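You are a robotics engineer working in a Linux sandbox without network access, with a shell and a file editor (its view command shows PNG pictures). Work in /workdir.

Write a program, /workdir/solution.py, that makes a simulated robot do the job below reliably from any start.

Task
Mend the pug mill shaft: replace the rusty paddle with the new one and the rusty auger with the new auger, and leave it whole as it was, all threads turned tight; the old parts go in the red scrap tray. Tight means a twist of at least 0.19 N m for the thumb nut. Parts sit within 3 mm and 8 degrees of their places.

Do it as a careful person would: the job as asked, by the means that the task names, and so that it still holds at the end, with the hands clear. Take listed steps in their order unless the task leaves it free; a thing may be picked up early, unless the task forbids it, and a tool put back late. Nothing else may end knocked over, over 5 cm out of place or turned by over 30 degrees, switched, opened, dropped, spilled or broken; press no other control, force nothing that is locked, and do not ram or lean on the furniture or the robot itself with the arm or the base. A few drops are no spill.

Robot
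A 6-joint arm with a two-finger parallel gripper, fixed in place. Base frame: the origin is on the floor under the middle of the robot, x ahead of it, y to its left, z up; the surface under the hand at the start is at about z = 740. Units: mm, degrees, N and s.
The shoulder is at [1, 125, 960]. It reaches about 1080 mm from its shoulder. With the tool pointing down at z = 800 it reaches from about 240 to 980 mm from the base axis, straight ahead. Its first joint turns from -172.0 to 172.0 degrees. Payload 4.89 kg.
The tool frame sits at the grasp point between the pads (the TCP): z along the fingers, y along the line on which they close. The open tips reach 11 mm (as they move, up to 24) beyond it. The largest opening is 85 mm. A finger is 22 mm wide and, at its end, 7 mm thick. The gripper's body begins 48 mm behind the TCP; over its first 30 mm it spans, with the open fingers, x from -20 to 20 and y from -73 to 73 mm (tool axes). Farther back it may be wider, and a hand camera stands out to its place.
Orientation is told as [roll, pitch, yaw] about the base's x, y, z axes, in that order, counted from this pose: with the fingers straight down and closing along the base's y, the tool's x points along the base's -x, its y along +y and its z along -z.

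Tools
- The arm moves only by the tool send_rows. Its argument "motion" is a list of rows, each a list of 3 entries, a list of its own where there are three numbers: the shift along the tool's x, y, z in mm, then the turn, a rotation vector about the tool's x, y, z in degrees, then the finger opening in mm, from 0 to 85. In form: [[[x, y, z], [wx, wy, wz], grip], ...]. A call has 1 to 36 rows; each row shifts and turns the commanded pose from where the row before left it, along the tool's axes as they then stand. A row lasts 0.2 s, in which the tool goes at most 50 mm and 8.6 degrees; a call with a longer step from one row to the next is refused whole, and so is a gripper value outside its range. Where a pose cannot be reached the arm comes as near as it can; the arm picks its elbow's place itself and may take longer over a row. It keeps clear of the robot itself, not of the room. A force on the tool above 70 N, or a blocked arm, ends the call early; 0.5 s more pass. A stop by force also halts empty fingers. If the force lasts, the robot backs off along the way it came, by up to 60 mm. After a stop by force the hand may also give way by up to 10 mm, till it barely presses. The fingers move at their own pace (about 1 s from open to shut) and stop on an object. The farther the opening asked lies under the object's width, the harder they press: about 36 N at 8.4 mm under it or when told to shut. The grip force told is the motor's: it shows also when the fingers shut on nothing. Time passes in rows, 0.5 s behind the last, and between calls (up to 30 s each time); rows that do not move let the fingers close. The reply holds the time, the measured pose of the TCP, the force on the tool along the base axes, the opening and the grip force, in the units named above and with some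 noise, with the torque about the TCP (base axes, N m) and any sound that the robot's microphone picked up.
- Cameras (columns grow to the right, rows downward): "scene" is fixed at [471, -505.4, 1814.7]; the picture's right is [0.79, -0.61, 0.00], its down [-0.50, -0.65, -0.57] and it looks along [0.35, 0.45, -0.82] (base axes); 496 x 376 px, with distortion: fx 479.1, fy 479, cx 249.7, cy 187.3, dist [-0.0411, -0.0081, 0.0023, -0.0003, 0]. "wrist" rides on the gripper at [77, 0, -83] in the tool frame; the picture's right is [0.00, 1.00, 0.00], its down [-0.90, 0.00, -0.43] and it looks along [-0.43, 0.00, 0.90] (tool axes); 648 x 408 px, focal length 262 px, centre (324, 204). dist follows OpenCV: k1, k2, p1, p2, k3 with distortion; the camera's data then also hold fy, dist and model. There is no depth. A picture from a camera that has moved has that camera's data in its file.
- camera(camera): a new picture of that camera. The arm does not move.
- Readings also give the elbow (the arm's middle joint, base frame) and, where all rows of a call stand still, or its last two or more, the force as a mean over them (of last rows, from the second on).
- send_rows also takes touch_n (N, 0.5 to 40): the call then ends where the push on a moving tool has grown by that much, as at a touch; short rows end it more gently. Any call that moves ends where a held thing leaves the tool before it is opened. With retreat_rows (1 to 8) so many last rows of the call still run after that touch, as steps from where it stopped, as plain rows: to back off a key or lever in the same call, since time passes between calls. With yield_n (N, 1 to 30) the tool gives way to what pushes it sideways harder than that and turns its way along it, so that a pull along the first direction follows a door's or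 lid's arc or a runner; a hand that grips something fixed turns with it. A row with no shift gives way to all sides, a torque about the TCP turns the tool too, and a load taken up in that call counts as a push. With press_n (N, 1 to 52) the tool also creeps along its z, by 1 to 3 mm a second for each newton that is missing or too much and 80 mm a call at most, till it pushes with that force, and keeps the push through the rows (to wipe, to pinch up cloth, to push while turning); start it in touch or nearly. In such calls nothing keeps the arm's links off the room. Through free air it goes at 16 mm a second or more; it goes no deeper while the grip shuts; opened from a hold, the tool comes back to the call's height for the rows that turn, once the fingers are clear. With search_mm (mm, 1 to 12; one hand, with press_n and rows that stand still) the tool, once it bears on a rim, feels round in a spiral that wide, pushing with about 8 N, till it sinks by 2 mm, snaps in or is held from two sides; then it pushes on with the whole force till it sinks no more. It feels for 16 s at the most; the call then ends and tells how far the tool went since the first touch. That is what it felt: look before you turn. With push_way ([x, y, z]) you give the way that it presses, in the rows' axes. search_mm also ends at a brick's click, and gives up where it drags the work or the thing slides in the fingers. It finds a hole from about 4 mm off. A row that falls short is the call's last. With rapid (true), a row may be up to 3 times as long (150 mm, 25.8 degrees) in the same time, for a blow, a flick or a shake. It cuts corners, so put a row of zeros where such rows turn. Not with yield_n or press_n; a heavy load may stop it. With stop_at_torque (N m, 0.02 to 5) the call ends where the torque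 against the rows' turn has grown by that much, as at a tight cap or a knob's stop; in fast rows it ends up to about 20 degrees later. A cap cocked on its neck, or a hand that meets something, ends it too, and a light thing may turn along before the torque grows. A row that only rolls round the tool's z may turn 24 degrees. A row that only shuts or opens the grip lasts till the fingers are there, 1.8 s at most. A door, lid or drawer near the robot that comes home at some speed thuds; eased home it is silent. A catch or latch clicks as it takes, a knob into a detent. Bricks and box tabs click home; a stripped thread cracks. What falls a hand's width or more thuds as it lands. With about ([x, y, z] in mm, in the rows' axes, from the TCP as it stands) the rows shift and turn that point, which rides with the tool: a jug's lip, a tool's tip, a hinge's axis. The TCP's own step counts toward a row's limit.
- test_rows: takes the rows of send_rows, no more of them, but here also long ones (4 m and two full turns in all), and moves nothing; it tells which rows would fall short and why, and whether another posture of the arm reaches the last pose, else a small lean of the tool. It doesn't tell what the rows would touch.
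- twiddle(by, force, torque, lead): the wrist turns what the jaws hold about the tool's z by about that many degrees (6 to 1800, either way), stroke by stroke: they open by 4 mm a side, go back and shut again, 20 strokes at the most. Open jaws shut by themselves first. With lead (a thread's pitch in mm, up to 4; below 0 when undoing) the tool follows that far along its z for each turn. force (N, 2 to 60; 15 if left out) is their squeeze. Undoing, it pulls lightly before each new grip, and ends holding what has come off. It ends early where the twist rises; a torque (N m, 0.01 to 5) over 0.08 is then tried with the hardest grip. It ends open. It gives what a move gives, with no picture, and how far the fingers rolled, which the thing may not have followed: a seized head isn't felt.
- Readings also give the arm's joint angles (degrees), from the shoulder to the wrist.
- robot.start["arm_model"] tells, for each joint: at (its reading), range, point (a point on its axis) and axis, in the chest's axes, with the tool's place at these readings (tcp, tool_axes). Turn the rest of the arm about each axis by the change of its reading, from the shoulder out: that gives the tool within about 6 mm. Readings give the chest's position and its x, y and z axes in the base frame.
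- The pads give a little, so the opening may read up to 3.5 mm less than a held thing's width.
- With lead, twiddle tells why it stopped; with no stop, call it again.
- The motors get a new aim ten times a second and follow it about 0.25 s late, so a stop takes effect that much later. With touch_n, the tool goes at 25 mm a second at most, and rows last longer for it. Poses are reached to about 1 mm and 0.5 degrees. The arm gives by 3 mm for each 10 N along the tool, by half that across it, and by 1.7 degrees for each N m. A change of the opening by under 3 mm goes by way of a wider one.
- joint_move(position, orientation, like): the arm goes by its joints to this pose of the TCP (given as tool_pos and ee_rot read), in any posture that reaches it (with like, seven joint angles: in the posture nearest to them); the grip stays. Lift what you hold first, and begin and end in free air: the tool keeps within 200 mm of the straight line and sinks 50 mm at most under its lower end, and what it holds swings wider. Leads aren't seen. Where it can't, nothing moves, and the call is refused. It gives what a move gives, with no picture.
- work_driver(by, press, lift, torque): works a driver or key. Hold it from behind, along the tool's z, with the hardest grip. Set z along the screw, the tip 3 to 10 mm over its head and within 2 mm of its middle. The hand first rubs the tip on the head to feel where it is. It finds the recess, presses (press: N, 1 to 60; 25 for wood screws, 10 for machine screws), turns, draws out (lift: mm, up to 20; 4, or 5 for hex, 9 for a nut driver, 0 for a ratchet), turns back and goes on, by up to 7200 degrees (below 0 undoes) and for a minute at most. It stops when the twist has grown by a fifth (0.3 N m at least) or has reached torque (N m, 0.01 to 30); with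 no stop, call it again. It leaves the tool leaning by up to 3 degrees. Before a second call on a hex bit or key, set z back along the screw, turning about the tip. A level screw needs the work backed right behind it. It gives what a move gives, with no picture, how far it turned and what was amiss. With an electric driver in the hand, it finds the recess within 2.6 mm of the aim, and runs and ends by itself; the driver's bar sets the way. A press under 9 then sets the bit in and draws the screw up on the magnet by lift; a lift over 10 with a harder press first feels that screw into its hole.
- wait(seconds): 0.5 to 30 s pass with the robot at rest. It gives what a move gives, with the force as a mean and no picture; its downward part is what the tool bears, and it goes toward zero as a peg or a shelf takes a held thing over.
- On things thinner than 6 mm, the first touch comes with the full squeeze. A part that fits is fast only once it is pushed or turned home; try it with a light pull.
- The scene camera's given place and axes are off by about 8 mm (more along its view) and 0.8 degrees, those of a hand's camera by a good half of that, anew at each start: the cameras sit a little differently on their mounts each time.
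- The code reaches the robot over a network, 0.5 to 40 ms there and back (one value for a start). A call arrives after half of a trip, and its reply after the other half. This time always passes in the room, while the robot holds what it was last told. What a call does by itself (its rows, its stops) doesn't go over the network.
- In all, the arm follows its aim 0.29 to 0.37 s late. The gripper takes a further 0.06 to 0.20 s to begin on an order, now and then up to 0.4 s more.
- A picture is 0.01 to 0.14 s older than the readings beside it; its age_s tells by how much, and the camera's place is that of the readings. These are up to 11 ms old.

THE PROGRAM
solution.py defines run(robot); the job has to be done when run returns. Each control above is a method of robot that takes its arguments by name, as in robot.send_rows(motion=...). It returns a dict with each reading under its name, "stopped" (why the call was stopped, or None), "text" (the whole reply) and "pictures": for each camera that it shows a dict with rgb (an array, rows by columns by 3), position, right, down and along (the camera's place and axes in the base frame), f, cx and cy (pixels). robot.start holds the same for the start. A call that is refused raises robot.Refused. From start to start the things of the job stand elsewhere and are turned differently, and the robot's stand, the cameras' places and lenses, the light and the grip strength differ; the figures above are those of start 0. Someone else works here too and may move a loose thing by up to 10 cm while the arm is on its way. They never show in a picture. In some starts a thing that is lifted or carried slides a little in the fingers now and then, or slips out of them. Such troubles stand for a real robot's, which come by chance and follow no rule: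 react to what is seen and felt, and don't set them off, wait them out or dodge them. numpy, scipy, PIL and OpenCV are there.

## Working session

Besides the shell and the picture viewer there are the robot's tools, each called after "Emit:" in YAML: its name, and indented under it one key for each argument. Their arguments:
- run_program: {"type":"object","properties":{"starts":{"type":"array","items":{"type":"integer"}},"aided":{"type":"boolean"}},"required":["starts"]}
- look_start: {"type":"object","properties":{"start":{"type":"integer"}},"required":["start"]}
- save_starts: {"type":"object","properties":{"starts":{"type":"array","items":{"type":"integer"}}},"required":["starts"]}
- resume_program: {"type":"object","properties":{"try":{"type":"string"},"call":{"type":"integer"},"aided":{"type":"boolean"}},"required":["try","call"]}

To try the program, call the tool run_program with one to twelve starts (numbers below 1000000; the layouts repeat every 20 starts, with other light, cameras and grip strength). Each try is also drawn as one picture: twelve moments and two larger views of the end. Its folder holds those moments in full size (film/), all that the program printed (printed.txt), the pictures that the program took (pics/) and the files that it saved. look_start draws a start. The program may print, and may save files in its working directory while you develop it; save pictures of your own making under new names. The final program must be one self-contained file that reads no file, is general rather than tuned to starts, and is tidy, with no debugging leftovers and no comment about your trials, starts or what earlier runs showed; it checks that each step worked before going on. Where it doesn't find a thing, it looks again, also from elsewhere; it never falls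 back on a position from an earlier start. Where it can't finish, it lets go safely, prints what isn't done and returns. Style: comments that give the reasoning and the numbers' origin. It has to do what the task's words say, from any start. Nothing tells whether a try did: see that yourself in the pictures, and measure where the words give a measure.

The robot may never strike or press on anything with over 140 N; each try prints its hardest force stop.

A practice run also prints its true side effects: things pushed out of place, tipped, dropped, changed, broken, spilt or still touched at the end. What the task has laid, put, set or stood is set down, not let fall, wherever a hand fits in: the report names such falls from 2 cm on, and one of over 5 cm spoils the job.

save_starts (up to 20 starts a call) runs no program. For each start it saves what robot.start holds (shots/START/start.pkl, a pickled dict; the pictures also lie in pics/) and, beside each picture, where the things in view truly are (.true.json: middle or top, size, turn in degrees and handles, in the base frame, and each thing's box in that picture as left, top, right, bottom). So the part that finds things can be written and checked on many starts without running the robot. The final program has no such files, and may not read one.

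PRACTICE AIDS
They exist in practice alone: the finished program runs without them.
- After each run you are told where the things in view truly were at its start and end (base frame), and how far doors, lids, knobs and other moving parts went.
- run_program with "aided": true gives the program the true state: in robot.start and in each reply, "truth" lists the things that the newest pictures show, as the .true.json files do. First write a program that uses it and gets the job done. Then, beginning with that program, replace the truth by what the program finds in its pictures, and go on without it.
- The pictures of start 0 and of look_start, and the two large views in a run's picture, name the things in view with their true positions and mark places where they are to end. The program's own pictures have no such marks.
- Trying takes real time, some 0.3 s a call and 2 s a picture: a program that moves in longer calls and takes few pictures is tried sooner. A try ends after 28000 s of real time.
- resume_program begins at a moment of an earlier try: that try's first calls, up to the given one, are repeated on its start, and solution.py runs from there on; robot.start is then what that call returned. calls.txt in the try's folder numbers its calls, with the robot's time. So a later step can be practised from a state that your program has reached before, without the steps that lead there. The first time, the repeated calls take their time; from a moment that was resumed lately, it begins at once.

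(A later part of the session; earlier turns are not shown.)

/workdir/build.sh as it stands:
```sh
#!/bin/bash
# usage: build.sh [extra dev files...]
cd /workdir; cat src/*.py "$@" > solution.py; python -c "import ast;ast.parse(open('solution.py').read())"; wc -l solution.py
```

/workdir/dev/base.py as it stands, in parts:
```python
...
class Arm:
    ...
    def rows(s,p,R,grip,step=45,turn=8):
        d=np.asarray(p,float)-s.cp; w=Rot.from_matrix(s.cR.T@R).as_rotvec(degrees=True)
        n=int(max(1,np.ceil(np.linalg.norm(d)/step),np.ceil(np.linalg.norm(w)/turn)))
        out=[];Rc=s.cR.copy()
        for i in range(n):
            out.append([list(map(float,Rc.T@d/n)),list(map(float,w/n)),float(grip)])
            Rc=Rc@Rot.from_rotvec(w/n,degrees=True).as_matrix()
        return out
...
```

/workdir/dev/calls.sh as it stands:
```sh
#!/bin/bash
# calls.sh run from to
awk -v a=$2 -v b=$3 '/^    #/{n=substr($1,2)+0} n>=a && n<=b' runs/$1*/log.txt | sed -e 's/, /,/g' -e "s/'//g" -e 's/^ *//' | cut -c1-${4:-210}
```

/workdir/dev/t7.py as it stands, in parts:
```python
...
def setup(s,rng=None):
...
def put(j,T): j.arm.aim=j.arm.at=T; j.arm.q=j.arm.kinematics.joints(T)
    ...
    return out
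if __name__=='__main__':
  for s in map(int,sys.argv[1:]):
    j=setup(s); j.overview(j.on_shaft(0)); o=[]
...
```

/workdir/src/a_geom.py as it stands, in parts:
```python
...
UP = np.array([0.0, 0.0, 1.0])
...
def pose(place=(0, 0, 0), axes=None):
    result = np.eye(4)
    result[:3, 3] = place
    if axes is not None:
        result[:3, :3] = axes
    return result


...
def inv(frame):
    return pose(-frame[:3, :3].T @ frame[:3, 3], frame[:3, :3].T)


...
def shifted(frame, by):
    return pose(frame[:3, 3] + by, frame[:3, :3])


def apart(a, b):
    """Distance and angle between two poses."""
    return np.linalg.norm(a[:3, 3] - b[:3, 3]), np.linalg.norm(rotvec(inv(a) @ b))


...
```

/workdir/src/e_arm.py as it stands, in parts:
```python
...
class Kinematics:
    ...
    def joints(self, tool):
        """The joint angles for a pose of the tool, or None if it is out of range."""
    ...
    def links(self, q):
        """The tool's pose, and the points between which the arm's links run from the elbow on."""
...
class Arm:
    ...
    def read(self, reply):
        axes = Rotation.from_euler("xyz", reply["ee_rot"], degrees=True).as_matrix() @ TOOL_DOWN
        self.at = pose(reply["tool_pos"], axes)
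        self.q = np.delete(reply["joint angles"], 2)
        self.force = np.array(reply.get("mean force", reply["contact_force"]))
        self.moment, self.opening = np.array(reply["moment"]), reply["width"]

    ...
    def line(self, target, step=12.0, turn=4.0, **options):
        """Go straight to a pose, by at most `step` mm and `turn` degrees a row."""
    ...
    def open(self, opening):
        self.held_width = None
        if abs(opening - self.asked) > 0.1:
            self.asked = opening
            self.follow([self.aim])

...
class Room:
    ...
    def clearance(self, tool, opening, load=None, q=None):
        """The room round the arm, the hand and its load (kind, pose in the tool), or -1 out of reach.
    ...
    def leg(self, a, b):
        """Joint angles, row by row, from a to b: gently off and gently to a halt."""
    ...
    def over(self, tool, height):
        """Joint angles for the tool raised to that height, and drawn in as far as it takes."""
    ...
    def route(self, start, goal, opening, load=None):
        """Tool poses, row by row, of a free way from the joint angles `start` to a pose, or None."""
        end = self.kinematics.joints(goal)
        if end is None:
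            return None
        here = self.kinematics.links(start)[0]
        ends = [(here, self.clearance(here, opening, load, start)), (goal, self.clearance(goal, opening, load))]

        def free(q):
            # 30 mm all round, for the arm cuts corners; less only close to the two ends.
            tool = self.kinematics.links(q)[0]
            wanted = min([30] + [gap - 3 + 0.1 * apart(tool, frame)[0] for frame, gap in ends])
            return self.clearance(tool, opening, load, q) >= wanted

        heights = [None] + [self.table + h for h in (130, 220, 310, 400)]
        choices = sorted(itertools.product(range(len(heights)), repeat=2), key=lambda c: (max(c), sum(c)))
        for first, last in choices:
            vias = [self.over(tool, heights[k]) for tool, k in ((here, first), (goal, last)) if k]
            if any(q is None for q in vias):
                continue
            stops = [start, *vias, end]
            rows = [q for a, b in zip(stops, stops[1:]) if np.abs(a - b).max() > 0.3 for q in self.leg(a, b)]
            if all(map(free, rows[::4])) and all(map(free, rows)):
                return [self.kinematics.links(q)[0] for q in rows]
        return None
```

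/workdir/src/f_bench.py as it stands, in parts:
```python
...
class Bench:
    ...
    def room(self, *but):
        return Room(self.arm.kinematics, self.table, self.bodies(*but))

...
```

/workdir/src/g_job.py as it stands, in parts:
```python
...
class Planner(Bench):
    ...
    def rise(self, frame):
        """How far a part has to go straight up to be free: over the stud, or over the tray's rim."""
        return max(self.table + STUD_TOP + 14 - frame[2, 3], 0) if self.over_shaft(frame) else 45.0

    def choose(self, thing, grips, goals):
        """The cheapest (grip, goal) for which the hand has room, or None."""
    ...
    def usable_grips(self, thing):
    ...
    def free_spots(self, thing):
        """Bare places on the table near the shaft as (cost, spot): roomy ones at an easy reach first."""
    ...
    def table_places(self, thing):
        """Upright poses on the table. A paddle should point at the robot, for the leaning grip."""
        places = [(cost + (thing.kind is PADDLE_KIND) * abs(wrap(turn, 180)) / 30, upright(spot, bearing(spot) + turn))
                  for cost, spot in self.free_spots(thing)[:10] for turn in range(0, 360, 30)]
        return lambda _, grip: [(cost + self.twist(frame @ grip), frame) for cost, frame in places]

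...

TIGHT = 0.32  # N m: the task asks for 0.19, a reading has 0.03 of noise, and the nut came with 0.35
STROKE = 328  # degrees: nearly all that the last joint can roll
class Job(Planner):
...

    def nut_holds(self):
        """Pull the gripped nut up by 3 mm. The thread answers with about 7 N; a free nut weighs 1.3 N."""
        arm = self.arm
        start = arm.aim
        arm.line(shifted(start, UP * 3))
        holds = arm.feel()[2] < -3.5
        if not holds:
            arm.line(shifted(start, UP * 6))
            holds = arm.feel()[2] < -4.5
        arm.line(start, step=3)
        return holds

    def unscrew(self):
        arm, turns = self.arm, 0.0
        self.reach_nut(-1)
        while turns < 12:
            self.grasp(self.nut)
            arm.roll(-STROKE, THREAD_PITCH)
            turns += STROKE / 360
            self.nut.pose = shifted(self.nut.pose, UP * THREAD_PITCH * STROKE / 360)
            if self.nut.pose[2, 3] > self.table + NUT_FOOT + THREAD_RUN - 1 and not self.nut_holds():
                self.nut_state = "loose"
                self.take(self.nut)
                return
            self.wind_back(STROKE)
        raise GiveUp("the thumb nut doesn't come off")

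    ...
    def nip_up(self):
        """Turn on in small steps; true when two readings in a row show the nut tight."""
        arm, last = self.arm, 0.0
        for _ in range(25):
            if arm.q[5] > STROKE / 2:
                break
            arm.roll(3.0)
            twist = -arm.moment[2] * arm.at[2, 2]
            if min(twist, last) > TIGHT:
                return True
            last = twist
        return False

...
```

```bash
cd /workdir && python - <<'EOF'
p='/workdir/src/g_job.py'; s=open(p).read()
a=s.index('    def nut_holds'); b=s.index('    def unscrew')
s=s[:a]+'''    def nut_holds(self):
        """Pull lightly at the gripped nut: a free one comes along, one on its thread stays."""
        arm = self.arm
        start = arm.at
        arm.line(shifted(arm.aim, UP * 7), step=1.5, touch_n=6)
        holds = arm.at[2, 3] - start[2, 3] < 3
        arm.line(shifted(arm.aim, UP * (start[2, 3] - arm.aim[2, 3])), step=3)
        return holds

'''+s[b:]
s=s.replace("if min(twist, last) > TIGHT:","if (twist + last) / 2 > TIGHT:").replace("TIGHT = 0.32","TIGHT = 0.31")
s=s.replace("for cost, spot in self.free_spots(thing)[:10] for turn","for cost, spot in self.free_spots(thing)[:30] for turn")
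open(p,'w').write(s)
EOF
cat > /tmp/d.py <<'EOF'
exec(open('/workdir/dev/t7.py').read().split("if __name__=='__main__':\n  for s in map")[0])
j=setup(7); j.stack=j.stack[:2]
for t in (j.nut,j.old_auger,j.old_paddle,j.good_paddles[2]): t.lost=True
th=j.new_paddle; g,goal=j.choose(th,j.usable_grips(th),j.seat_goals)
put(j,shifted(th.pose@g,UP*45)); j.held,j.in_hand=th,inv(g); j.arm.opening=36
G=shifted(goal@g,UP*j.rise(goal)); room=j.room(); K=j.arm.kinematics
print(j.arm.q,K.joints(G))
for h in (130,220,310,400):
    a,b=room.over(j.arm.at,740+h),room.over(G,740+h); print(h,a,b)
    st=[j.arm.q,a,b,K.joints(G)]
    print([[round(room.clearance(K.links(q)[0],36,(th.kind,j.in_hand),q)) for q in room.leg(x,y)] for x,y in zip(st,st[1:])], K.links(a)[0][:3,3])
EOF
python /tmp/d.py
```

```text
[  2.93  67.21  44.92 121.08 131.21  76.56] [ -1.92  21.3   98.34 134.33 129.8   67.73]
130 [  2.93  63.49  43.63 116.07 131.21  76.56] [ -1.92  21.3   98.34 134.33 129.8   67.73]
[[22, 22, 22], [22, 27, 51, 60, 60, 60, 53, 28, 11, 13, 15], [15, 15]] [942.18  19.9  870.  ]
220 [  2.93  59.53  37.98 106.46 131.21  76.56] [ -1.92  21.3   98.34 134.33 129.8   67.73]
[[22, 22, 24, 34, 50, 57], [59, 60, 60, 60, 60, 60, 60, 36, 17, 15, 15], [15, 15]] [942.18  19.9  960.  ]
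310 [  2.93  59.07  25.67  93.7  131.21  76.56] [ -1.92  18.71  95.06 128.46 129.8   67.73]
[[22, 22, 23, 28, 42, 60, 60, 60, 60], [60, 60, 60, 60, 60, 60, 60, 60, 60, 58, 57], [45, 26, 15]] [ 942.18   19.9  1050.  ]
400 [  3.02  51.14  27.43  87.43 131.22  76.67] [ -1.92  15.07  86.09 115.85 129.8   67.73]
[[22, 22, 23, 33, 53, 60, 60, 60, 60, 60, 60], [60, 60, 60, 60, 60, 60, 60, 60, 60], [60, 60, 60, 28, 15]] [ 902.18   19.06 1140.  ]
```

```bash
cd /workdir && python - <<'EOF'
p='/workdir/src/e_arm.py'; s=open(p).read()
s=s.replace('''        def free(q):
            # 30 mm all round, for the arm cuts corners; less only close to the two ends.
            tool = self.kinematics.links(q)[0]
            wanted = min([30] + [gap - 3 + 0.1 * apart(tool, frame)[0] for frame, gap in ends])
''','''        def free(q, growth):
            # 30 mm all round, for the arm cuts corners; less only where the two ends have less.
            tool = self.kinematics.links(q)[0]
            wanted = min([30] + [0.8 * gap - 1 + growth * apart(tool, frame)[0] for frame, gap in ends])
''')
s=s.replace('''        for first, last in choices:
''','''        for growth, (first, last) in itertools.product((0.12, 0.015), choices):
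''').replace("if all(map(free, rows[::4])) and all(map(free, rows)):","if all(free(q, growth) for q in rows[::4] + rows):")
open(p,'w').write(s)
EOF
python dev/t7.py 7 16; ./build.sh dev/wrap.py
```

```text
7 527 -120/10 | -45/40 | 45/40 | 120/10 | thumb nut>tab l0 c1.0/0.0 | rusty aug>tra l0 c0.3/0.0 | good padd>tab l42 c1.1/0.0 | rusty pad>tra l42 c1.1/4.3 | new paddl>sha l42 c0.0/2.6 | good padd>sha l42 c0.0/2.5 | new auger>sha l0 c0.0/0.4 | thumb nut>sha l0 c0.0/2.4
16 493 -120/10 | -45/40 | 45/40 | 120/10 | thumb nut>tab l0 c1.0/0.0 | rusty aug>tra l0 c0.3/0.0 | good padd>tab l42 c1.4/11.8 | rusty pad>tra l42 c1.1/4.3 | new paddl>sha l42 c0.0/2.5 | good padd>sha l42 c11.8/2.6 | new auger>sha l0 c0.0/0.4 | thumb nut>sha l0 c0.0/2.4
1660 solution.py
```

Emit:
run_program:
  starts: [0,2,3,4,5,6,7,8]
  aided: true

```text
start 0: the program ran to its end; ended at 633 s after 331 calls; force stops 0; side effects: none; picture: runs/009_start0/film.png
truly, at the start (base frame, mm): paddle middle [800.0, 100.0, 794.0], turned -90.0 degrees; paddle middle [800.0, 100.0, 822.0], turned 0.0 degrees; paddle middle [683.0, -99.0, 754.0], turned 152.0 degrees; paddle middle [800.0, 100.0, 878.0], turned 0.0 degrees; auger middle [915.0, -47.0, 767.0], turned -73.0 degrees; thumb nut middle [800.0, 100.0, 955.0], turned -90.0 degrees; rusty paddle middle [800.0, 100.0, 850.0], turned -90.0 degrees; rusty auger middle [800.0, 100.0, 919.0], turned -90.0 degrees; red scrap tray top [800.0, 410.0, 744.0], turned -90.0 degrees
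truly, at the end (base frame, mm): paddle middle [800.0, 100.0, 794.0], turned -90.0 degrees; paddle middle [800.0, 100.0, 822.0], turned 0.0 degrees; paddle middle [800.0, 100.0, 850.0], turned 90.0 degrees; paddle middle [800.0, 100.0, 878.0], turned 0.0 degrees; auger middle [800.0, 100.0, 919.0], turned 90.0 degrees; thumb nut middle [800.0, 100.0, 955.0], turned -81.0 degrees; rusty paddle middle [838.0, 386.0, 758.0], turned -121.0 degrees; rusty auger middle [773.0, 446.0, 771.0], turned -151.0 degrees; red scrap tray top [800.0, 410.0, 744.0], turned -90.0 degrees
[0s #0] survey
[28s #15] move thumb nut table_places
[134s #59] move rusty auger tray_places
[166s #73] move good paddle table_places
[196s #87] move rusty paddle tray_places
[232s #101] move new paddle shaft_places
Setback: the new paddle doesn't go on the shaft
[336s #167] move new paddle shaft_places
[410s #206] move good paddle shaft_places
[461s #239] move new auger shaft_places
[508s #265] move thumb nut shaft_places
[547s #288] tighten
The shaft is mended.
end t 633.2 calls 331 pics 29 cpu 26

start 2: the program ran to its end; ended at 534 s after 269 calls; force stops 0; side effects: none; picture: runs/009_start2/film.png
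truly, at the start (base frame, mm): paddle middle [400.0, 650.0, 794.0], turned 0.0 degrees; paddle middle [400.0, 650.0, 822.0], turned 90.0 degrees; paddle middle [602.0, 451.0, 754.0], turned -12.0 degrees; paddle middle [400.0, 650.0, 878.0], turned 90.0 degrees; auger middle [628.0, 702.0, 767.0], turned 140.0 degrees; thumb nut middle [400.0, 650.0, 955.0], turned 0.0 degrees; rusty paddle middle [400.0, 650.0, 850.0], turned 0.0 degrees; rusty auger middle [400.0, 650.0, 919.0], turned 0.0 degrees; red scrap tray top [90.0, 650.0, 744.0], turned 0.0 degrees
truly, at the end (base frame, mm): paddle middle [400.0, 650.0, 794.0], turned 0.0 degrees; paddle middle [400.0, 650.0, 822.0], turned 90.0 degrees; paddle middle [400.0, 650.0, 850.0], turned 0.0 degrees; paddle middle [400.0, 650.0, 878.0], turned 90.0 degrees; auger middle [400.0, 650.0, 919.0], turned -180.0 degrees; thumb nut middle [400.0, 650.0, 955.0], turned -22.0 degrees; rusty paddle middle [131.0, 634.0, 758.0], turned 59.0 degrees; rusty auger middle [52.0, 676.0, 771.0], turned 90.0 degrees; red scrap tray top [90.0, 650.0, 744.0], turned 0.0 degrees
[0s #0] survey
[30s #15] move thumb nut table_places
[143s #63] move rusty auger tray_places
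[177s #79] move good paddle table_places
[210s #95] move rusty paddle tray_places
[247s #109] move new paddle shaft_places
[309s #146] move good paddle shaft_places
[360s #177] move new auger shaft_places
[407s #206] move thumb nut shaft_places
[447s #230] tighten
The shaft is mended.
end t 534.0 calls 269 pics 22 cpu 14

start 3: the program ran to its end; ended at 539 s after 272 calls; force stops 0; side effects: none; picture: runs/009_start3/film.png
truly, at the start (base frame, mm): paddle middle [389.0, 742.0, 794.0], turned -45.0 degrees; paddle middle [389.0, 742.0, 822.0], turned 45.0 degrees; paddle middle [582.0, 702.0, 754.0], turned -37.0 degrees; paddle middle [389.0, 742.0, 878.0], turned 45.0 degrees; auger middle [510.0, 628.0, 767.0], turned 132.0 degrees; thumb nut middle [389.0, 742.0, 955.0], turned -45.0 degrees; rusty paddle middle [389.0, 742.0, 850.0], turned -45.0 degrees; rusty auger middle [389.0, 742.0, 919.0], turned -45.0 degrees; red scrap tray top [170.0, 962.0, 744.0], turned -45.0 degrees
truly, at the end (base frame, mm): paddle middle [389.0, 742.0, 794.0], turned -45.0 degrees; paddle middle [389.0, 742.0, 822.0], turned 45.0 degrees; paddle middle [389.0, 743.0, 850.0], turned -45.0 degrees; paddle middle [389.0, 742.0, 878.0], turned 45.0 degrees; auger middle [389.0, 742.0, 919.0], turned 135.0 degrees; thumb nut middle [389.0, 742.0, 955.0], turned -56.0 degrees; rusty paddle middle [131.0, 978.0, 758.0], turned -104.0 degrees; rusty auger middle [217.0, 957.0, 771.0], turned -104.0 degrees; red scrap tray top [170.0, 962.0, 744.0], turned -45.0 degrees
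[0s #0] survey
[27s #15] move thumb nut table_places
[138s #61] move rusty auger tray_places
[173s #78] move good paddle table_places
[205s #93] move rusty paddle tray_places
[243s #108] move new paddle shaft_places
[302s #143] move good paddle shaft_places
[352s #171] move new auger shaft_places
[398s #197] move thumb nut shaft_places
[439s #222] tighten
The shaft is mended.
end t 539.1 calls 272 pics 23 cpu 13

start 4: the program ran to its end; ended at 512 s after 264 calls; force stops 0; side effects: none; picture: runs/009_start4/film.png
truly, at the start (base frame, mm): paddle middle [800.0, 50.0, 794.0], turned -90.0 degrees; paddle middle [800.0, 50.0, 822.0], turned 0.0 degrees; paddle middle [758.0, -203.0, 754.0], turned 53.0 degrees; paddle middle [800.0, 50.0, 878.0], turned 0.0 degrees; auger middle [892.0, -127.0, 767.0], turned -34.0 degrees; thumb nut middle [800.0, 50.0, 955.0], turned -90.0 degrees; rusty paddle middle [800.0, 50.0, 850.0], turned -90.0 degrees; rusty auger middle [800.0, 50.0, 919.0], turned -90.0 degrees; red scrap tray top [800.0, 360.0, 744.0], turned -90.0 degrees
truly, at the end (base frame, mm): paddle middle [800.0, 50.0, 794.0], turned -90.0 degrees; paddle middle [800.0, 50.0, 822.0], turned 0.0 degrees; paddle middle [801.0, 50.0, 850.0], turned 90.0 degrees; paddle middle [800.0, 50.0, 878.0], turned 0.0 degrees; auger middle [800.0, 50.0, 919.0], turned 90.0 degrees; thumb nut middle [800.0, 50.0, 955.0], turned -110.0 degrees; rusty paddle middle [836.0, 339.0, 758.0], turned 60.0 degrees; rusty auger middle [772.0, 395.0, 771.0], turned -150.0 degrees; red scrap tray top [800.0, 360.0, 744.0], turned -90.0 degrees
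[0s #0] survey
[27s #15] move thumb nut table_places
[134s #61] move rusty auger tray_places
[164s #74] move good paddle table_places
[193s #87] move rusty paddle tray_places
[238s #104] move new paddle shaft_places
[293s #137] move good paddle shaft_places
[347s #173] move new auger shaft_places
[388s #197] move thumb nut shaft_places
[425s #221] tighten
The shaft is mended.
end t 512.5 calls 264 pics 22 cpu 13

start 5: the program ran to its end; ended at 514 s after 259 calls; force stops 0; side effects: none; picture: runs/009_start5/film.png
truly, at the start (base frame, mm): paddle middle [601.0, -530.0, 794.0], turned -135.0 degrees; paddle middle [601.0, -530.0, 822.0], turned -45.0 degrees; paddle middle [394.0, -430.0, 754.0], turned -27.0 degrees; paddle middle [601.0, -530.0, 878.0], turned -45.0 degrees; auger middle [503.0, -711.0, 767.0], turned 128.0 degrees; thumb nut middle [601.0, -530.0, 955.0], turned -135.0 degrees; rusty paddle middle [601.0, -530.0, 850.0], turned -135.0 degrees; rusty auger middle [601.0, -530.0, 919.0], turned -135.0 degrees; red scrap tray top [820.0, -311.0, 744.0], turned -135.0 degrees
truly, at the end (base frame, mm): paddle middle [601.0, -530.0, 794.0], turned -135.0 degrees; paddle middle [601.0, -530.0, 822.0], turned -45.0 degrees; paddle middle [601.0, -530.0, 850.0], turned 45.0 degrees; paddle middle [601.0, -531.0, 878.0], turned -45.0 degrees; auger middle [601.0, -531.0, 919.0], turned -135.0 degrees; thumb nut middle [601.0, -530.0, 955.0], turned -155.0 degrees; rusty paddle middle [825.0, -353.0, 758.0], turned -166.0 degrees; rusty auger middle [810.0, -267.0, 771.0], turned 164.0 degrees; red scrap tray top [820.0, -311.0, 744.0], turned -135.0 degrees
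[0s #0] survey
[29s #15] move thumb nut table_places
[132s #59] move rusty auger tray_places
[162s #72] move good paddle table_places
[191s #86] move rusty paddle tray_places
[230s #102] move new paddle shaft_places
[283s #135] move good paddle shaft_places
[332s #165] move new auger shaft_places
[374s #191] move thumb nut shaft_places
[428s #216] tighten
The shaft is mended.
end t 514.0 calls 259 pics 22 cpu 14

start 6: the program ran to its end; ended at 542 s after 279 calls; force stops 0; side effects: none; picture: runs/009_start6/film.png
truly, at the start (base frame, mm): paddle middle [700.0, 450.0, 794.0], turned -90.0 degrees; paddle middle [700.0, 450.0, 822.0], turned 0.0 degrees; paddle middle [773.0, 271.0, 754.0], turned -130.0 degrees; paddle middle [700.0, 450.0, 878.0], turned 0.0 degrees; auger middle [931.0, 478.0, 767.0], turned -176.0 degrees; thumb nut middle [700.0, 450.0, 955.0], turned -90.0 degrees; rusty paddle middle [700.0, 450.0, 850.0], turned -90.0 degrees; rusty auger middle [700.0, 450.0, 919.0], turned -90.0 degrees; red scrap tray top [700.0, 760.0, 744.0], turned -90.0 degrees
truly, at the end (base frame, mm): paddle middle [700.0, 450.0, 794.0], turned -90.0 degrees; paddle middle [700.0, 450.0, 822.0], turned 0.0 degrees; paddle middle [700.0, 450.0, 850.0], turned -90.0 degrees; paddle middle [700.0, 450.0, 878.0], turned 0.0 degrees; auger middle [700.0, 450.0, 919.0], turned 90.0 degrees; thumb nut middle [700.0, 450.0, 955.0], turned -114.0 degrees; rusty paddle middle [712.0, 812.0, 758.0], turned -165.0 degrees; rusty auger middle [671.0, 722.0, 771.0], turned -120.0 degrees; red scrap tray top [700.0, 760.0, 744.0], turned -90.0 degrees
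[0s #0] survey
[28s #15] move thumb nut table_places
[141s #63] move rusty auger tray_places
[174s #80] move good paddle table_places
[208s #97] move rusty paddle tray_places
[247s #112] move new paddle shaft_places
[304s #148] move good paddle shaft_places
[356s #178] move new auger shaft_places
[408s #210] move thumb nut shaft_places
[446s #233] tighten
The shaft is mended.
end t 541.5 calls 279 pics 23 cpu 13

start 7: the program ran to its end; ended at 620 s after 317 calls; force stops 0; side effects: none; picture: runs/009_start7/film.png
truly, at the start (base frame, mm): paddle middle [700.0, -50.0, 794.0], turned -90.0 degrees; paddle middle [700.0, -50.0, 822.0], turned 0.0 degrees; paddle middle [944.0, 12.0, 754.0], turned 88.0 degrees; paddle middle [700.0, -50.0, 878.0], turned 0.0 degrees; auger middle [796.0, -338.0, 767.0], turned -134.0 degrees; thumb nut middle [700.0, -50.0, 955.0], turned -90.0 degrees; rusty paddle middle [700.0, -50.0, 850.0], turned -90.0 degrees; rusty auger middle [700.0, -50.0, 919.0], turned -90.0 degrees; red scrap tray top [700.0, 260.0, 744.0], turned -90.0 degrees
truly, at the end (base frame, mm): paddle middle [700.0, -50.0, 794.0], turned -90.0 degrees; paddle middle [700.0, -50.0, 822.0], turned 0.0 degrees; paddle middle [700.0, -50.0, 850.0], turned -90.0 degrees; paddle middle [700.0, -50.0, 878.0], turned 0.0 degrees; auger middle [700.0, -50.0, 919.0], turned -90.0 degrees; thumb nut middle [700.0, -50.0, 955.0], turned -155.0 degrees; rusty paddle middle [736.0, 238.0, 758.0], turned 60.0 degrees; rusty auger middle [670.0, 296.0, 771.0], turned 29.0 degrees; red scrap tray top [700.0, 260.0, 744.0], turned -90.0 degrees
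[0s #0] survey
[27s #15] move thumb nut table_places
[131s #59] move rusty auger tray_places
[166s #75] move good paddle table_places
[206s #92] move rusty paddle tray_places
[245s #108] move new paddle shaft_places
Setback: it left the fingers
[291s #131] move new paddle shaft_places
[348s #161] move good paddle shaft_places
[411s #195] move new auger shaft_places
[458s #226] move thumb nut shaft_places
Setback: it left the fingers
[494s #250] move thumb nut shaft_places
[532s #273] tighten
The shaft is mended.
end t 619.7 calls 317 pics 32 cpu 29

start 8: the program ran to its end; ended at 714 s after 259 calls; force stops 0; side effects: pug paddle3 is still touched; picture: runs/009_start8/film.png
truly, at the start (base frame, mm): paddle middle [247.0, -813.0, 794.0], turned -135.0 degrees; paddle middle [247.0, -813.0, 822.0], turned -45.0 degrees; paddle middle [66.0, -860.0, 754.0], turned -106.0 degrees; paddle middle [247.0, -813.0, 878.0], turned -45.0 degrees; auger middle [404.0, -893.0, 767.0], turned -127.0 degrees; thumb nut middle [247.0, -813.0, 955.0], turned -135.0 degrees; rusty paddle middle [247.0, -813.0, 850.0], turned -135.0 degrees; rusty auger middle [247.0, -813.0, 919.0], turned -135.0 degrees; red scrap tray top [467.0, -594.0, 744.0], turned -135.0 degrees
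truly, at the end (base frame, mm): paddle middle [247.0, -813.0, 794.0], turned -135.0 degrees; paddle middle [247.0, -813.0, 822.0], turned -45.0 degrees; paddle middle [66.0, -860.0, 754.0], turned -106.0 degrees; paddle middle [2.0, -684.0, 1286.0], turned 180.0 degrees; auger middle [404.0, -893.0, 767.0], turned -127.0 degrees; thumb nut middle [192.0, -610.0, 748.0], turned -155.0 degrees; rusty paddle middle [247.0, -813.0, 850.0], turned -135.0 degrees; rusty auger middle [513.0, -586.0, 771.0], turned -45.0 degrees; red scrap tray top [467.0, -594.0, 744.0], turned -135.0 degrees
[0s #0] survey
[28s #15] move thumb nut table_places
[134s #60] move rusty auger tray_places
[168s #77] move good paddle table_places
Setback: the good paddle didn't touch down where it should
Setback: the good paddle didn't touch down where it should
Setback: the good paddle didn't touch down where it should
Setback: the good paddle didn't touch down where it should
Setback: the good paddle didn't touch down where it should
Setback: the good paddle didn't touch down where it should
Setback: the good paddle didn't touch down where it should
Setback: the good paddle didn't touch down where it should
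Setback: the good paddle didn't touch down where it should
Setback: the good paddle didn't touch down where it should
Setback: the good paddle didn't touch down where it should
Setback: the good paddle didn't touch down where it should
Setback: the good paddle didn't touch down where it should
Setback: the good paddle didn't touch down where it should
Setback: the good paddle didn't touch down where it should
Setback: the good paddle didn't touch down where it should
Setback: the good paddle didn't touch down where it should
Setback: the good paddle didn't touch down where it should
Setback: the good paddle didn't touch down where it should
Setback: the good paddle didn't touch down where it should
Setback: the good paddle didn't touch down where it should
Setback: the good paddle didn't touch down where it should
Setback: the good paddle didn't touch down where it should
Setback: the good paddle didn't touch down where it should
Setback: the good paddle didn't touch down where it should
Not done: there were too many setbacks
end t 714.2 calls 259 pics 32 cpu 9
```

```bash
cd /workdir; for s in 0 2 3 4 5 6 7 8; do echo "== $s"; grep -h -e 'survey cpu' -e check_grip -e SETBACK runs/009_start$s/log.txt | head -16| cut -c1-200; done; dev/calls.sh 009_start8 84 106
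```

```text
== 0
  -> survey cpu 4.1 stand [799.6  99.7 740.4] yaw 89.98 mount [ 2.9  0.8 -5.6] [ 0.  -0.1 -0.6] leaflet False
  -> check_grip slid [-0.7 -0.7  1.7] [ 0.2  0.3 -0. ] thumb nut: [597.4 152.8 791.9] yaw 44.4 tilt 0.6  ERR [ 1.4 -0.2 -1.1] yaw 0.0 truetilt 0
  -> check_grip slid [ 0.4  0.  -0.4] [ 0.7 -0.1 -0. ] rusty auger: [772.8 444.1 817.6] yaw 29.2 tilt 1.0  ERR [-1.2  0.1  0.6] yaw 0.2 truetilt 0
  -> check_grip slid [-0.1 -0.   0.5] [ 0.2 -0.   0.1] good paddle: [586.9 309.5 796.5] yaw -151.9 tilt 0.4  ERR [-0.1  0.5  0.5] yaw 0.1 truetilt 0
  -> check_grip slid [-0.3  0.1  0. ] [ 0.1  0.4 -0.2] rusty paddle: [838.2 386.8 802.2] yaw 59.6 tilt 0.3  ERR [-0.8 -0.2  0.2] yaw 0.6 truetilt 0
  -> check_grip slid [ 9.2  0.6 -6.7] [1.1 3.5 2. ] new paddle: [799.5  88.3 992. ] yaw -92.2 tilt 3.5  ERR [ -0.5 -13.7   5. ] yaw 3.8 truetilt 0
  -> check_grip slid [-5.4  0.5  9.5] [0.2 3.7 1.8] new paddle: [799.  111.4 994.3] yaw -91.2 tilt 3.8  ERR [-1.  -3.6  1.3] yaw 3.8 truetilt 2
  -> check_grip slid [ 5.8  0.1 -8.4] [ 0.8  6.2 -0.2] new paddle: [801.2  89.8 995.7] yaw -90.8 tilt 6.5  ERR [  0.2 -14.2   2.7] yaw 3.2 truetilt 1
!!! [312s #158] SETBACK the new paddle doesn't go on the shaft
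  -> check_grip slid [-7.8 -0.5 11.4] [-0.  -3.3 -0.4] new paddle: [526.  -51.2 802. ] yaw 0.7 tilt 6.4  ERR [-0.  -0.2  1. ] yaw 3.7 truetilt 4
  -> check_grip slid [-0.6 -0.2  0.2] [ 0.2 -0.2 -0.4] new paddle: [799.   99.7 994.9] yaw -89.8 tilt 0.6  ERR [-0.  -1.3  0.9] yaw 0.2 truetilt 1
  -> check_grip slid [-0.5 -0.1  0.4] [ 0.2  0.1 -0.2] good paddle: [798.8  99.2 995.5] yaw 179.8 tilt 0.4  ERR [-0.2  0.2  0.5] yaw -0.2 truetilt 0
  -> check_grip slid [ 0.2  1.  -0.7] [ 0.5 -0.3  0. ] new auger: [ 798.8   97.  1007.3] yaw -90.0 tilt 0.5  ERR [-0.2  0.   1.3] yaw -0.0 truetilt 0
  -> check_grip slid [-1.6  0.1  1. ] [0.1 0.5 0. ] thumb nut: [800.4 100.6 988.9] yaw 59.8 tilt 0.6  ERR [ 1.4 -0.4 -1.1] yaw 0.0 truetilt 0
== 2
  -> survey cpu 4.2 stand [399.8 649.3 740.4] yaw 0.07 mount [ 1.5 -0.9 -0.9] [0.2 0.  0.2] leaflet False
  -> check_grip slid [-0.8 -0.4 -0.1] [ 0.1 -1.2 -0. ] thumb nut: [402.2 438.4 796.1] yaw 78.1 tilt 1.3  ERR [ 0.2  0.4 -0.9] yaw 0.0 truetilt 1
  -> check_grip slid [ 0.5  0.6 12.5] [-0.1  0.   0.2] rusty auger: [ 52.  673.8 804.9] yaw 89.7 tilt 0.5  ERR [-0.  -1.2  0.9] yaw -0.3 truetilt 1
  -> check_grip slid [-0.6  0.5  0.6] [-0.   0.3 -0. ] good paddle: [294.1 832.8 800.7] yaw 70.6 tilt 0.5  ERR [ 0.1 -0.2  0.7] yaw -0.4 truetilt 0
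  -> check_grip slid [ 0.4  0.4 -0.1] [ 0.   0.2 -0.1] rusty paddle: [129.  632.7 803.8] yaw 59.3 tilt 0.4  ERR [-1.  -0.3  0.8] yaw 0.3 truetilt 0
  -> check_grip slid [-0.5 -0.2 -0.2] [-0.1 -0.2 -0.5] new paddle: [400.6 649.7 994.2] yaw -179.9 tilt 0.6  ERR [0.6 0.7 1.2] yaw 0.1 truetilt 0
  -> check_grip slid [-0.6  0.2  0. ] [-0.1  0.2 -0.2] good paddle: [399.4 650.3 994.7] yaw 90.3 tilt 0.1  ERR [-0.6  0.3  0.7] yaw 0.3 truetilt 0
  -> check_grip slid [ 0.7 -0.5 -1. ] [-0.5 -0.3  0.1] new auger: [ 399.2  650.1 1009.8] yaw 179.5 tilt 0.6  ERR [-0.8  0.1  1.8] yaw -0.5 truetilt 0
  -> check_grip slid [-1.3 -0.   0.8] [ 0.2 -1.7 -0. ] thumb nut: [402.4 648.8 988.7] yaw 89.7 tilt 1.8  ERR [ 1.4  0.8 -0.3] yaw 0.0 truetilt 0
== 3
  -> survey cpu 4.1 stand [388.6 741.9 741. ] yaw 135.02 mount [1.9 0.5 2. ] [0.5 0.3 0.3] leaflet False
  -> check_grip slid [ 0.1 -0.2 -0.1] [ 0.2 -0.7  0. ] thumb nut: [282.  559.  795.6] yaw 93.0 tilt 0.6  ERR [1.  1.  0.6] yaw -0.0 truetilt 0
  -> check_grip slid [ 0.1 -0.2 -0.5] [ 0.5  0.5 -0.2] rusty auger: [216.2 955.6 816. ] yaw 75.8 tilt 0.6  ERR [-0.8 -0.4  1. ] yaw -0.2 truetilt 0
  -> check_grip slid [-0.6  0.4  0.2] [0.1 0.1 0. ] good paddle: [ 98.4 663.8 800.4] yaw -98.5 tilt 0.0  ERR [-0.6 -0.2  1.4] yaw -0.5 truetilt 0
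  -> check_grip slid [-0.2  0.2 -0.3] [-0.1  0.3  0. ] rusty paddle: [130.5 977.4 803.2] yaw 75.8 tilt 0.4  ERR [-0.5 -0.6  1.2] yaw -0.2 truetilt 0
  -> check_grip slid [-0.4  0.5 -0. ] [ 0.3  0.1 -0.2] new paddle: [387.8 740.7 995.9] yaw 135.0 tilt 0.5  ERR [-0.2 -0.3  1.9] yaw 0.0 truetilt 0
  -> check_grip slid [-0.5  0.1  0. ] [ 0.   0.2 -0.1] good paddle: [388.9 742.8 993.8] yaw -134.7 tilt 0.5  ERR [-0.1 -0.2  1.8] yaw 0.3 truetilt 0
  -> check_grip slid [-0.4 -0.1 -0.3] [ 0.6 -0.2  0. ] new auger: [ 388.9  742.9 1010.1] yaw 135.1 tilt 0.4  ERR [-1.1 -0.1  1.1] yaw 0.1 truetilt 0
  -> check_grip slid [-1.2 -0.5  0.9] [ 0.2 -0.6 -0. ] thumb nut: [389.7 742.7 989.2] yaw 105.0 tilt 0.6  ERR [0.7 0.7 0.2] yaw 0.0 truetilt 0
  -> check_grip slid [-0.   0.2  0.2] [ 0.1 -0.5  0. ] thumb nut: [389.1 742.2 989.4] yaw 105.0 tilt 0.7  ERR [ 1.1  1.2 -0.6] yaw 0.0 truetilt 1
== 4
  -> survey cpu 4.1 stand [799.6  49.3 740.2] yaw 89.98 mount [-0.6  6.2  4. ] [-0.3  0.2  0.2] leaflet False
  -> check_grip slid [ 0.1 -0.6  0.7] [ 0.2 -0.5  0. ] thumb nut: [617.3 -56.1 792.6] yaw 24.7 tilt 0.8  ERR [ 0.3 -0.1 -0.4] yaw 0.0 truetilt 0
  -> check_grip slid [ 0.2  0.  -0.9] [ 0.6 -0.2 -0.1] rusty auger: [771.  393.7 814.7] yaw 29.9 tilt 0.6  ERR [ 0.  -0.3  0.7] yaw -0.1 truetilt 0
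  -> check_grip slid [-0.4 -0.   0.3] [0.2 0.1 0.1] good paddle: [583.8 175.6 798.5] yaw -163.5 tilt 0.1  ERR [-0.2  0.6  0.5] yaw 0.5 truetilt 0
  -> check_grip slid [2.3 0.3 3.4] [1.7 0.9 1.4] rusty paddle: [835.4 339.7 798.8] yaw -122.3 tilt 0.8  ERR [-0.6 -0.3 -0.2] yaw 0.7 truetilt 0
  -> check_grip slid [-1.1 -0.3  0.5] [-0.1 -0.  -0. ] new paddle: [800.2  48.3 993.6] yaw 89.5 tilt 0.2  ERR [-0.8  0.3  0.6] yaw 0.5 truetilt 0
  -> check_grip slid [-0.1  0.3  0.4] [ 0.1  0.1 -0.1] good paddle: [799.8  50.2 992.8] yaw 179.8 tilt 0.2  ERR [-0.2  0.2  0.8] yaw -0.2 truetilt 0
  -> check_grip slid [0.2 0.6 5.9] [ 0.6 -0.2 -2.7] new auger: [ 800.9   49.1 1001.2] yaw -87.4 tilt 0.4  ERR [-0.1  0.1  0.2] yaw -0.4 truetilt 0
  -> check_grip slid [-1.  -0.4  1.2] [-0.1 -1.4  0. ] thumb nut: [800.8  48.9 987.6] yaw 30.1 tilt 1.3  ERR [ 0.8 -0.1 -0.4] yaw 0.0 truetilt 0
== 5
  -> survey cpu 4.3 stand [ 600.4 -529.8  739.9] yaw 45.17 mount [ 0.  -2.1 13. ] [ 0.1 -0.2 -0.4] leaflet False
  -> check_grip slid [ 0.4 -0.1  1.1] [0.  0.1 0. ] thumb nut: [ 545.4 -328.2  792.2] yaw -1.2 tilt 0.3  ERR [ 0.4 -0.2 -0.8] yaw -0.0 truetilt 0
  -> check_grip slid [ 0.3 -0.2 -0.3] [ 0.7  0.1 -0.1] rusty auger: [ 810.2 -267.3  817.5] yaw -16.0 tilt 0.5  ERR [-0.8  0.7  0.5] yaw 0.0 truetilt 0
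  -> check_grip slid [-0.5  0.4  0.3] [ 0.1  0.1 -0.6] good paddle: [ 312.1 -606.1  798.4] yaw 117.4 tilt 0.6  ERR [0.1 0.9 0.4] yaw 0.4 truetilt 0
  -> check_grip slid [-0.1  0.2 -0.5] [-0.3  0.1 -0.2] rusty paddle: [ 824.4 -352.9  802.9] yaw 15.3 tilt 0.3  ERR [ 0.4  1.1 -0.1] yaw 0.3 truetilt 0
  -> check_grip slid [-1.5  0.6  0.9] [-0.1 -0.3 -0.3] new paddle: [ 600.4 -528.8  994.4] yaw -134.8 tilt 0.7  ERR [0.4 1.2 0.4] yaw 0.2 truetilt 0
  -> check_grip slid [-0.4  0.9 -0.1] [-0.2  0.2 -0.7] good paddle: [ 600.7 -530.1  994.5] yaw 135.8 tilt 0.4  ERR [-0.3  0.9  0.5] yaw 0.8 truetilt 0
  -> check_grip slid [-0.7  0.7 -0.8] [-0.5 -0.2  0.2] new auger: [ 600.8 -527.7 1006.3] yaw -135.3 tilt 0.5  ERR [-0.2  0.3  0.3] yaw -0.3 truetilt 0
  -> check_grip slid [-1.5 -0.5  1.2] [ 0.  -0.5  0. ] thumb nut: [ 601.4 -530.5  987.6] yaw -15.0 tilt 0.5  ERR [ 0.4 -0.5 -1.4] yaw 0.0 truetilt 0
== 6
  -> survey cpu 4.1 stand [700.1 450.3 740.6] yaw 90.02 mount [-3.6  3.1 -9.6] [ 0.3  0.2 -0.2] leaflet False
  -> check_grip slid [-1.2  0.2  1.3] [-0.1 -0.3 -0. ] thumb nut: [520.6 345.6 792. ] yaw 63.7 tilt 0.3  ERR [0.6 0.6 0. ] yaw 0.0 truetilt 0
  -> check_grip slid [0.2 0.4 0.1] [ 0.3  0.9 -0.3] rusty auger: [670.5 721.6 815. ] yaw 60.0 tilt 1.3  ERR [-0.5  0.6  1. ] yaw 0.0 truetilt 0
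  -> check_grip slid [-0.2  0.  -0.2] [0.2 0.1 0. ] good paddle: [457.5 516.5 799.8] yaw -132.1 tilt 0.2  ERR [-0.5  0.5  0.8] yaw -0.1 truetilt 0
  -> check_grip slid [-0.2  0.2  0.2] [ 0.4 -0.1  0.1] rusty paddle: [711.4 814.8 804.2] yaw 14.6 tilt 0.3  ERR [0.4 0.8 1.2] yaw -0.4 truetilt 0
  -> check_grip slid [-0.1 -0.1 -0.2] [ 0.3  0.4 -0.4] new paddle: [698.4 449.  997.3] yaw 90.1 tilt 0.6  ERR [0.4 0.  0.3] yaw 0.1 truetilt 0
  -> check_grip slid [ 0.3 -0.  -0.3] [-0.3 -0.2 -0. ] new paddle: [698.9 448.7 996.1] yaw 90.3 tilt 0.5  ERR [-0.1 -0.3  1.1] yaw 0.3 truetilt 1
  -> check_grip slid [-0.1  0.  -0.3] [0.1 0.3 0. ] good paddle: [700.5 450.5 995.8] yaw 179.9 tilt 0.2  ERR [-0.5  0.5  0.8] yaw -0.1 truetilt 0
  -> check_grip slid [ 0.6 -0.4 -1.3] [-0.1  0.3 -0.2] new auger: [ 698.3  452.5 1007.7] yaw -89.8 tilt 0.3  ERR [-0.7  0.5  0.7] yaw 0.2 truetilt 0
  -> check_grip slid [-1.1  0.1  1.3] [-0.1  0.4 -0. ] thumb nut: [701.7 449.6 989.3] yaw 60.4 tilt 0.3  ERR [ 1.7  0.6 -0.7] yaw -0.0 truetilt 0
== 7
  -> survey cpu 4.1 stand [700.2 -50.4 740.7] yaw 89.95 mount [0.1 1.2 2.3] [-0.3 -0.   0.2] leaflet False
  -> check_grip slid [-1.8  0.4  1.5] [-0.  -1.5  0. ] thumb nut: [ 595.9 -233.   794.1] yaw 8.6 tilt 1.4  ERR [ 1.9 -0.   0.1] yaw -0.0 truetilt 0
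  -> check_grip slid [0.1 0.4 2.3] [ 0.1 -0.4  0.4] rusty auger: [669.2 296.7 814.8] yaw -151.0 tilt 0.3  ERR [0.2 0.7 0.8] yaw -0.0 truetilt 0
  -> check_grip slid [ 0.1  0.7 -0.4] [-0.1  0.   0.2] good paddle: [459.7  13.4 802.3] yaw 31.7 tilt 0.2  ERR [ 0.7 -0.6  1.3] yaw -0.3 truetilt 0
  -> check_grip slid [-0.3  0.4 -0.1] [-0.   0.2 -0. ] rusty paddle: [735.7 237.3 803.8] yaw -120.3 tilt 0.2  ERR [-0.3  0.3  0.8] yaw -0.3 truetilt 0
!!! [269s #121] SETBACK it left the fingers
  -> check_grip slid [-0.6  0.2 -0.2] [ 0.5 -0.4 -0.2] new paddle: [701.4 -51.5 996.4] yaw -90.1 tilt 0.9  ERR [ 0.4 -0.5  1.4] yaw -0.1 truetilt 1
  -> check_grip slid [-0.8  0.3 -0. ] [ 0.1  0.  -0.2] good paddle: [701.1 -49.9 995.2] yaw -179.7 tilt 0.4  ERR [0.1 0.1 1.2] yaw 0.3 truetilt 0
  -> check_grip slid [0.1 0.6 2.8] [ 0.9  0.1 -0.3] new auger: [ 701.2  -50.5 1004.9] yaw 89.9 tilt 0.8  ERR [0.2 0.5 0.9] yaw -0.1 truetilt 0
!!! [482s #240] SETBACK it left the fingers
  -> check_grip slid [-0.9  0.3  0.9] [-0.1 -1.7  0. ] thumb nut: [701.9 -51.2 988.1] yaw 89.7 tilt 2.1  ERR [ 1.9 -0.2  0.1] yaw -0.0 truetilt 1
== 8
  -> survey cpu 4.3 stand [ 247.3 -813.1  740.2] yaw 44.97 mount [-1.9 -2.9 -7.5] [ 0.3  0.4 -0.6] leaflet False
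  -> check_grip slid [-0.8 -0.1  1.3] [ 0.1 -1.3  0. ] thumb nut: [ 192.4 -609.   792.7] yaw -42.3 tilt 1.2  ERR [ 0.4 -1.  -0.3] yaw 0.0 truetilt 0
  -> check_grip slid [ 0.5  0.3 -0.5] [0.  0.2 0. ] rusty auger: [ 509.  -584.8  818.9] yaw 134.9 tilt 0.3  ERR [-0.   0.2  0.9] yaw -0.1 truetilt 0
  -> check_grip slid [-0.7  0.  -0. ] [-0.1 -0.2 -0.1] good paddle: [ -15.5 -670.5  995.1] yaw 88.8 tilt 0.5  ERR [ 0.5 -0.5  0.1] yaw -0.2 truetilt 1
!!! [206s #91] SETBACK the good paddle didn't touch down where it should
  -> check_grip slid [0.4 0.6 0.3] [0.1 0.1 0.1] good paddle: [ -13.5 -669.4 1046.3] yaw -0.2 tilt 0.3  ERR [-0.5 -0.4  0.3] yaw -0.2 truetilt 0
!!! [229s #98] SETBACK the good paddle didn't touch down where it should
  -> check_grip slid [-0.5  0.2  0. ] [-0.1 -0.  -0.1] good paddle: [ -12.3 -672.7 1049.4] yaw 0.4 tilt 0.4  ERR [-0.3 -0.7  0.4] yaw 0.4 truetilt 0
!!! [250s #105] SETBACK the good paddle didn't touch down where it should
  -> check_grip slid [-0.  -0.1 -0.1] [-0.1 -0.  -0.1] good paddle: [ -12.1 -672.8 1046.9] yaw 0.0 tilt 0.4  ERR [-0.1 -0.8  0.9] yaw 0.0 truetilt 0
!!! [271s #112] SETBACK the good paddle didn't touch down where it should
  -> check_grip slid [0.1 0.2 0. ] [-0.   0.  -0.1] good paddle: [ -10.2 -676.1 1047.4] yaw -0.0 tilt 0.4  ERR [-0.2 -1.1  0.4] yaw -0.0 truetilt 0
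!!! [292s #119] SETBACK the good paddle didn't touch down where it should
  -> check_grip slid [-0.1 -0.1 -0. ] [ 0.  -0.  -0.1] good paddle: [ -11.4 -676.  1045.8] yaw 0.1 tilt 0.3  ERR [-0.4 -1.   0.8] yaw 0.1 truetilt 0
!!! [314s #126] SETBACK the good paddle didn't touch down where it should
  -> check_grip slid [-0.1 -0.   0.1] [ 0. -0.  0.] good paddle: [ -11.6 -677.7 1047.9] yaw -0.0 tilt 0.4  ERR [-0.6 -0.7  0.9] yaw -0.0 truetilt 0
#84 t185.2 rows24 {touch_n: 20} [240.3,-807.2,1007.3] [-0.4,-41.8,-44.8] F [0.4,-0.6,-3.1] M [-0.02,0.0,0.02] w 35.9 44.1 q6 -42.2  
[185s #84] set_down table_places
[185s #84] choose good paddle  <lambda>
-> choose cpu 0.0 grip lean 42 goal [ -12.5 -663.1  740.2] yaw 89 tilt 0
#85 t188.7 rows20  [-15.1,-661.7,1008.1] [-1.0,-42.0,-90.7] F [0.3,0.6,-2.9] M [0.02,0.02,0.01] w 35.9 45.0 q6 -17.1  ["out of reach,approached as far as the arm can: row 14 (row 14: the arm would meet the robo
#86 t189.6 rows1  [-15.1,-661.7,1008.4] [-1.0,-42.0,-90.7] F [0.26,0.12,-2.73] M [0.07,-0.03,-0.03] w 35.9 45.3 q6 -17.1  
#87 picture wrist
-> check_grip slid [-0.7  0.  -0. ] [-0.1 -0.2 -0.1] good paddle: [ -15.5 -670.5  995.1] yaw 88.8 tilt 0.5  ERR [ 0.5 -0.5  0.1] yaw -0.2 truetilt 1
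#88 t190.5 rows9 {touch_n: 5} [-15.1,-661.7,1008.4] [-1.0,-42.0,-90.7] F [0.8,-0.6,-2.9] M [0.04,-0.02,0.0] w 35.9 45.0 q6 -17.1  ["out of reach,approached as far as the arm can: row 1 (row 1: the arm would mee
#89 t192.9 rows9 {touch_n: 4} [-15.1,-661.9,1007.6] [-1.0,-42.0,-90.7] F [-0.5,-0.8,-3.0] M [-0.03,-0.05,0.02] w 35.9 44.9 q6 -17.1  
[193s #89] lift
#90 t200.7 rows36 {touch_n: 20} [-14.8,-659.2,1186.5] [-1.0,-42.0,-90.7] F [-0.6,-0.6,-2.1] M [0.03,0.0,-0.01] w 35.9 44.8 q6 -17.2  
#91 t205.9 rows23 {touch_n: 20} [-13.3,-659.4,1300.4] [-1.0,-42.0,-90.6] F [-0.1,0.2,-2.2] M [0.03,0.04,0.0] w 35.9 44.8 q6 -17.1  
!!! [206s #91] SETBACK the good paddle didnt touch down where it should
[206s #91] set_down righting_places
[206s #91] choose good paddle  goals
-> choose cpu 0.0 grip lean 42 goal [ -12.5 -663.1  740.2] yaw 0 tilt 0
#92 t210.6 rows20  [-4.8,-668.8,1060.1] [-0.2,-41.7,179.8] F [-0.4,-0.6,-2.2] M [-0.03,-0.05,0.0] w 35.9 45.0 q6 86.0  
#93 t211.4 rows1  [-4.9,-668.8,1060.1] [-0.2,-41.7,179.9] F [0.1,-0.21,-2.88] M [-0.02,-0.02,0.02] w 35.9 45.1 q6 86.0  
#94 picture wrist
-> check_grip slid [0.4 0.6 0.3] [0.1 0.1 0.1] good paddle: [ -13.5 -669.4 1046.3] yaw -0.2 tilt 0.3  ERR [-0.5 -0.4  0.3] yaw -0.2 truetilt 0
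#95 t213.7 rows8 {touch_n: 5} [-5.4,-669.9,1021.3] [-0.1,-42.1,-179.8] F [0.9,0.6,-2.6] M [0.0,-0.04,-0.02] w 35.9 44.6 q6 85.5  
#96 t216.1 rows9 {touch_n: 4} [-5.3,-670.5,1006.0] [-0.1,-42.1,-179.8] F [0.3,0.7,-2.3] M [0.05,0.0,-0.03] w 35.9 44.5 q6 85.5  
[216s #96] lift
#97 t223.9 rows36 {touch_n: 20} [-2.6,-670.3,1185.1] [-0.1,-42.1,-179.7] F [-0.4,-0.5,-2.8] M [-0.03,-0.05,-0.01] w 35.9 45.1 q6 85.8  
#98 t229.1 rows23 {touch_n: 20} [-2.9,-669.7,1299.6] [-0.1,-42.1,-179.7] F [-0.4,-0.3,-2.1] M [0.04,-0.02,-0.01] w 35.9 44.7 q6 85.8  
!!! [229s #98] SETBACK the good paddle didnt touch down where it should
[229s #98] set_down righting_places
[229s #98] choose good paddle  goals
-> choose cpu 0.0 grip lean 42 goal [ -12.5 -663.1  740.2] yaw 0 tilt 0
#99 t231.5 rows9  [-3.3,-671.9,1062.8] [-0.1,-42.1,-179.7] F [0.1,0.3,-2.8] M [0.0,-0.03,-0.05] w 35.9 44.5 q6 85.7  
#100 t232.3 rows1  [-3.2,-671.8,1062.8] [-0.1,-42.1,-179.7] F [0.04,0.29,-2.73] M [0.01,-0.04,-0.04] w 35.9 45.2 q6 85.7  
#101 picture wrist
-> check_grip slid [-0.5  0.2  0. ] [-0.1 -0.  -0.1] good paddle: [ -12.3 -672.7 1049.4] yaw 0.4 tilt 0.4  ERR [-0.3 -0.7  0.4] yaw 0.4 truetilt 0
#102 t234.8 rows9 {touch_n: 5} [-4.1,-671.6,1020.2] [-0.1,-42.1,-179.8] F [-0.4,0.5,-2.7] M [-0.01,-0.03,0.01] w 35.9 44.5 q6 85.6  
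#103 t237.2 rows9 {touch_n: 4} [-4.0,-671.6,1007.3] [-0.1,-42.1,-179.7] F [0.7,-0.7,-3.0] M [0.01,-0.03,-0.01] w 35.9 45.4 q6 85.6  
[237s #103] lift
#104 t245.1 rows36 {touch_n: 20} [-4.1,-672.1,1185.5] [-0.1,-42.1,179.8] F [0.6,-0.6,-2.0] M [0.01,-0.01,0.01] w 35.9 45.3 q6 86.3  
#105 t250.3 rows23 {touch_n: 20} [-2.2,-671.7,1300.4] [-0.1,-42.1,179.7] F [0.2,0.5,-1.8] M [0.0,0.0,0.0] w 35.9 45.2 q6 86.5  
!!! [250s #105] SETBACK the good paddle didnt touch down where it should
[250s #105] set_down righting_places
[250s #105] choose good paddle  goals
-> choose cpu 0.0 grip lean 42 goal [ -12.5 -663.1  740.2] yaw 0 tilt 0
#106 t252.7 rows9  [-3.1,-672.0,1060.2] [-0.1,-42.1,179.8] F [-0.8,0.4,-3.0] M [0.0,-0.03,0.02] w 35.9 44.8 q6 86.4  
```

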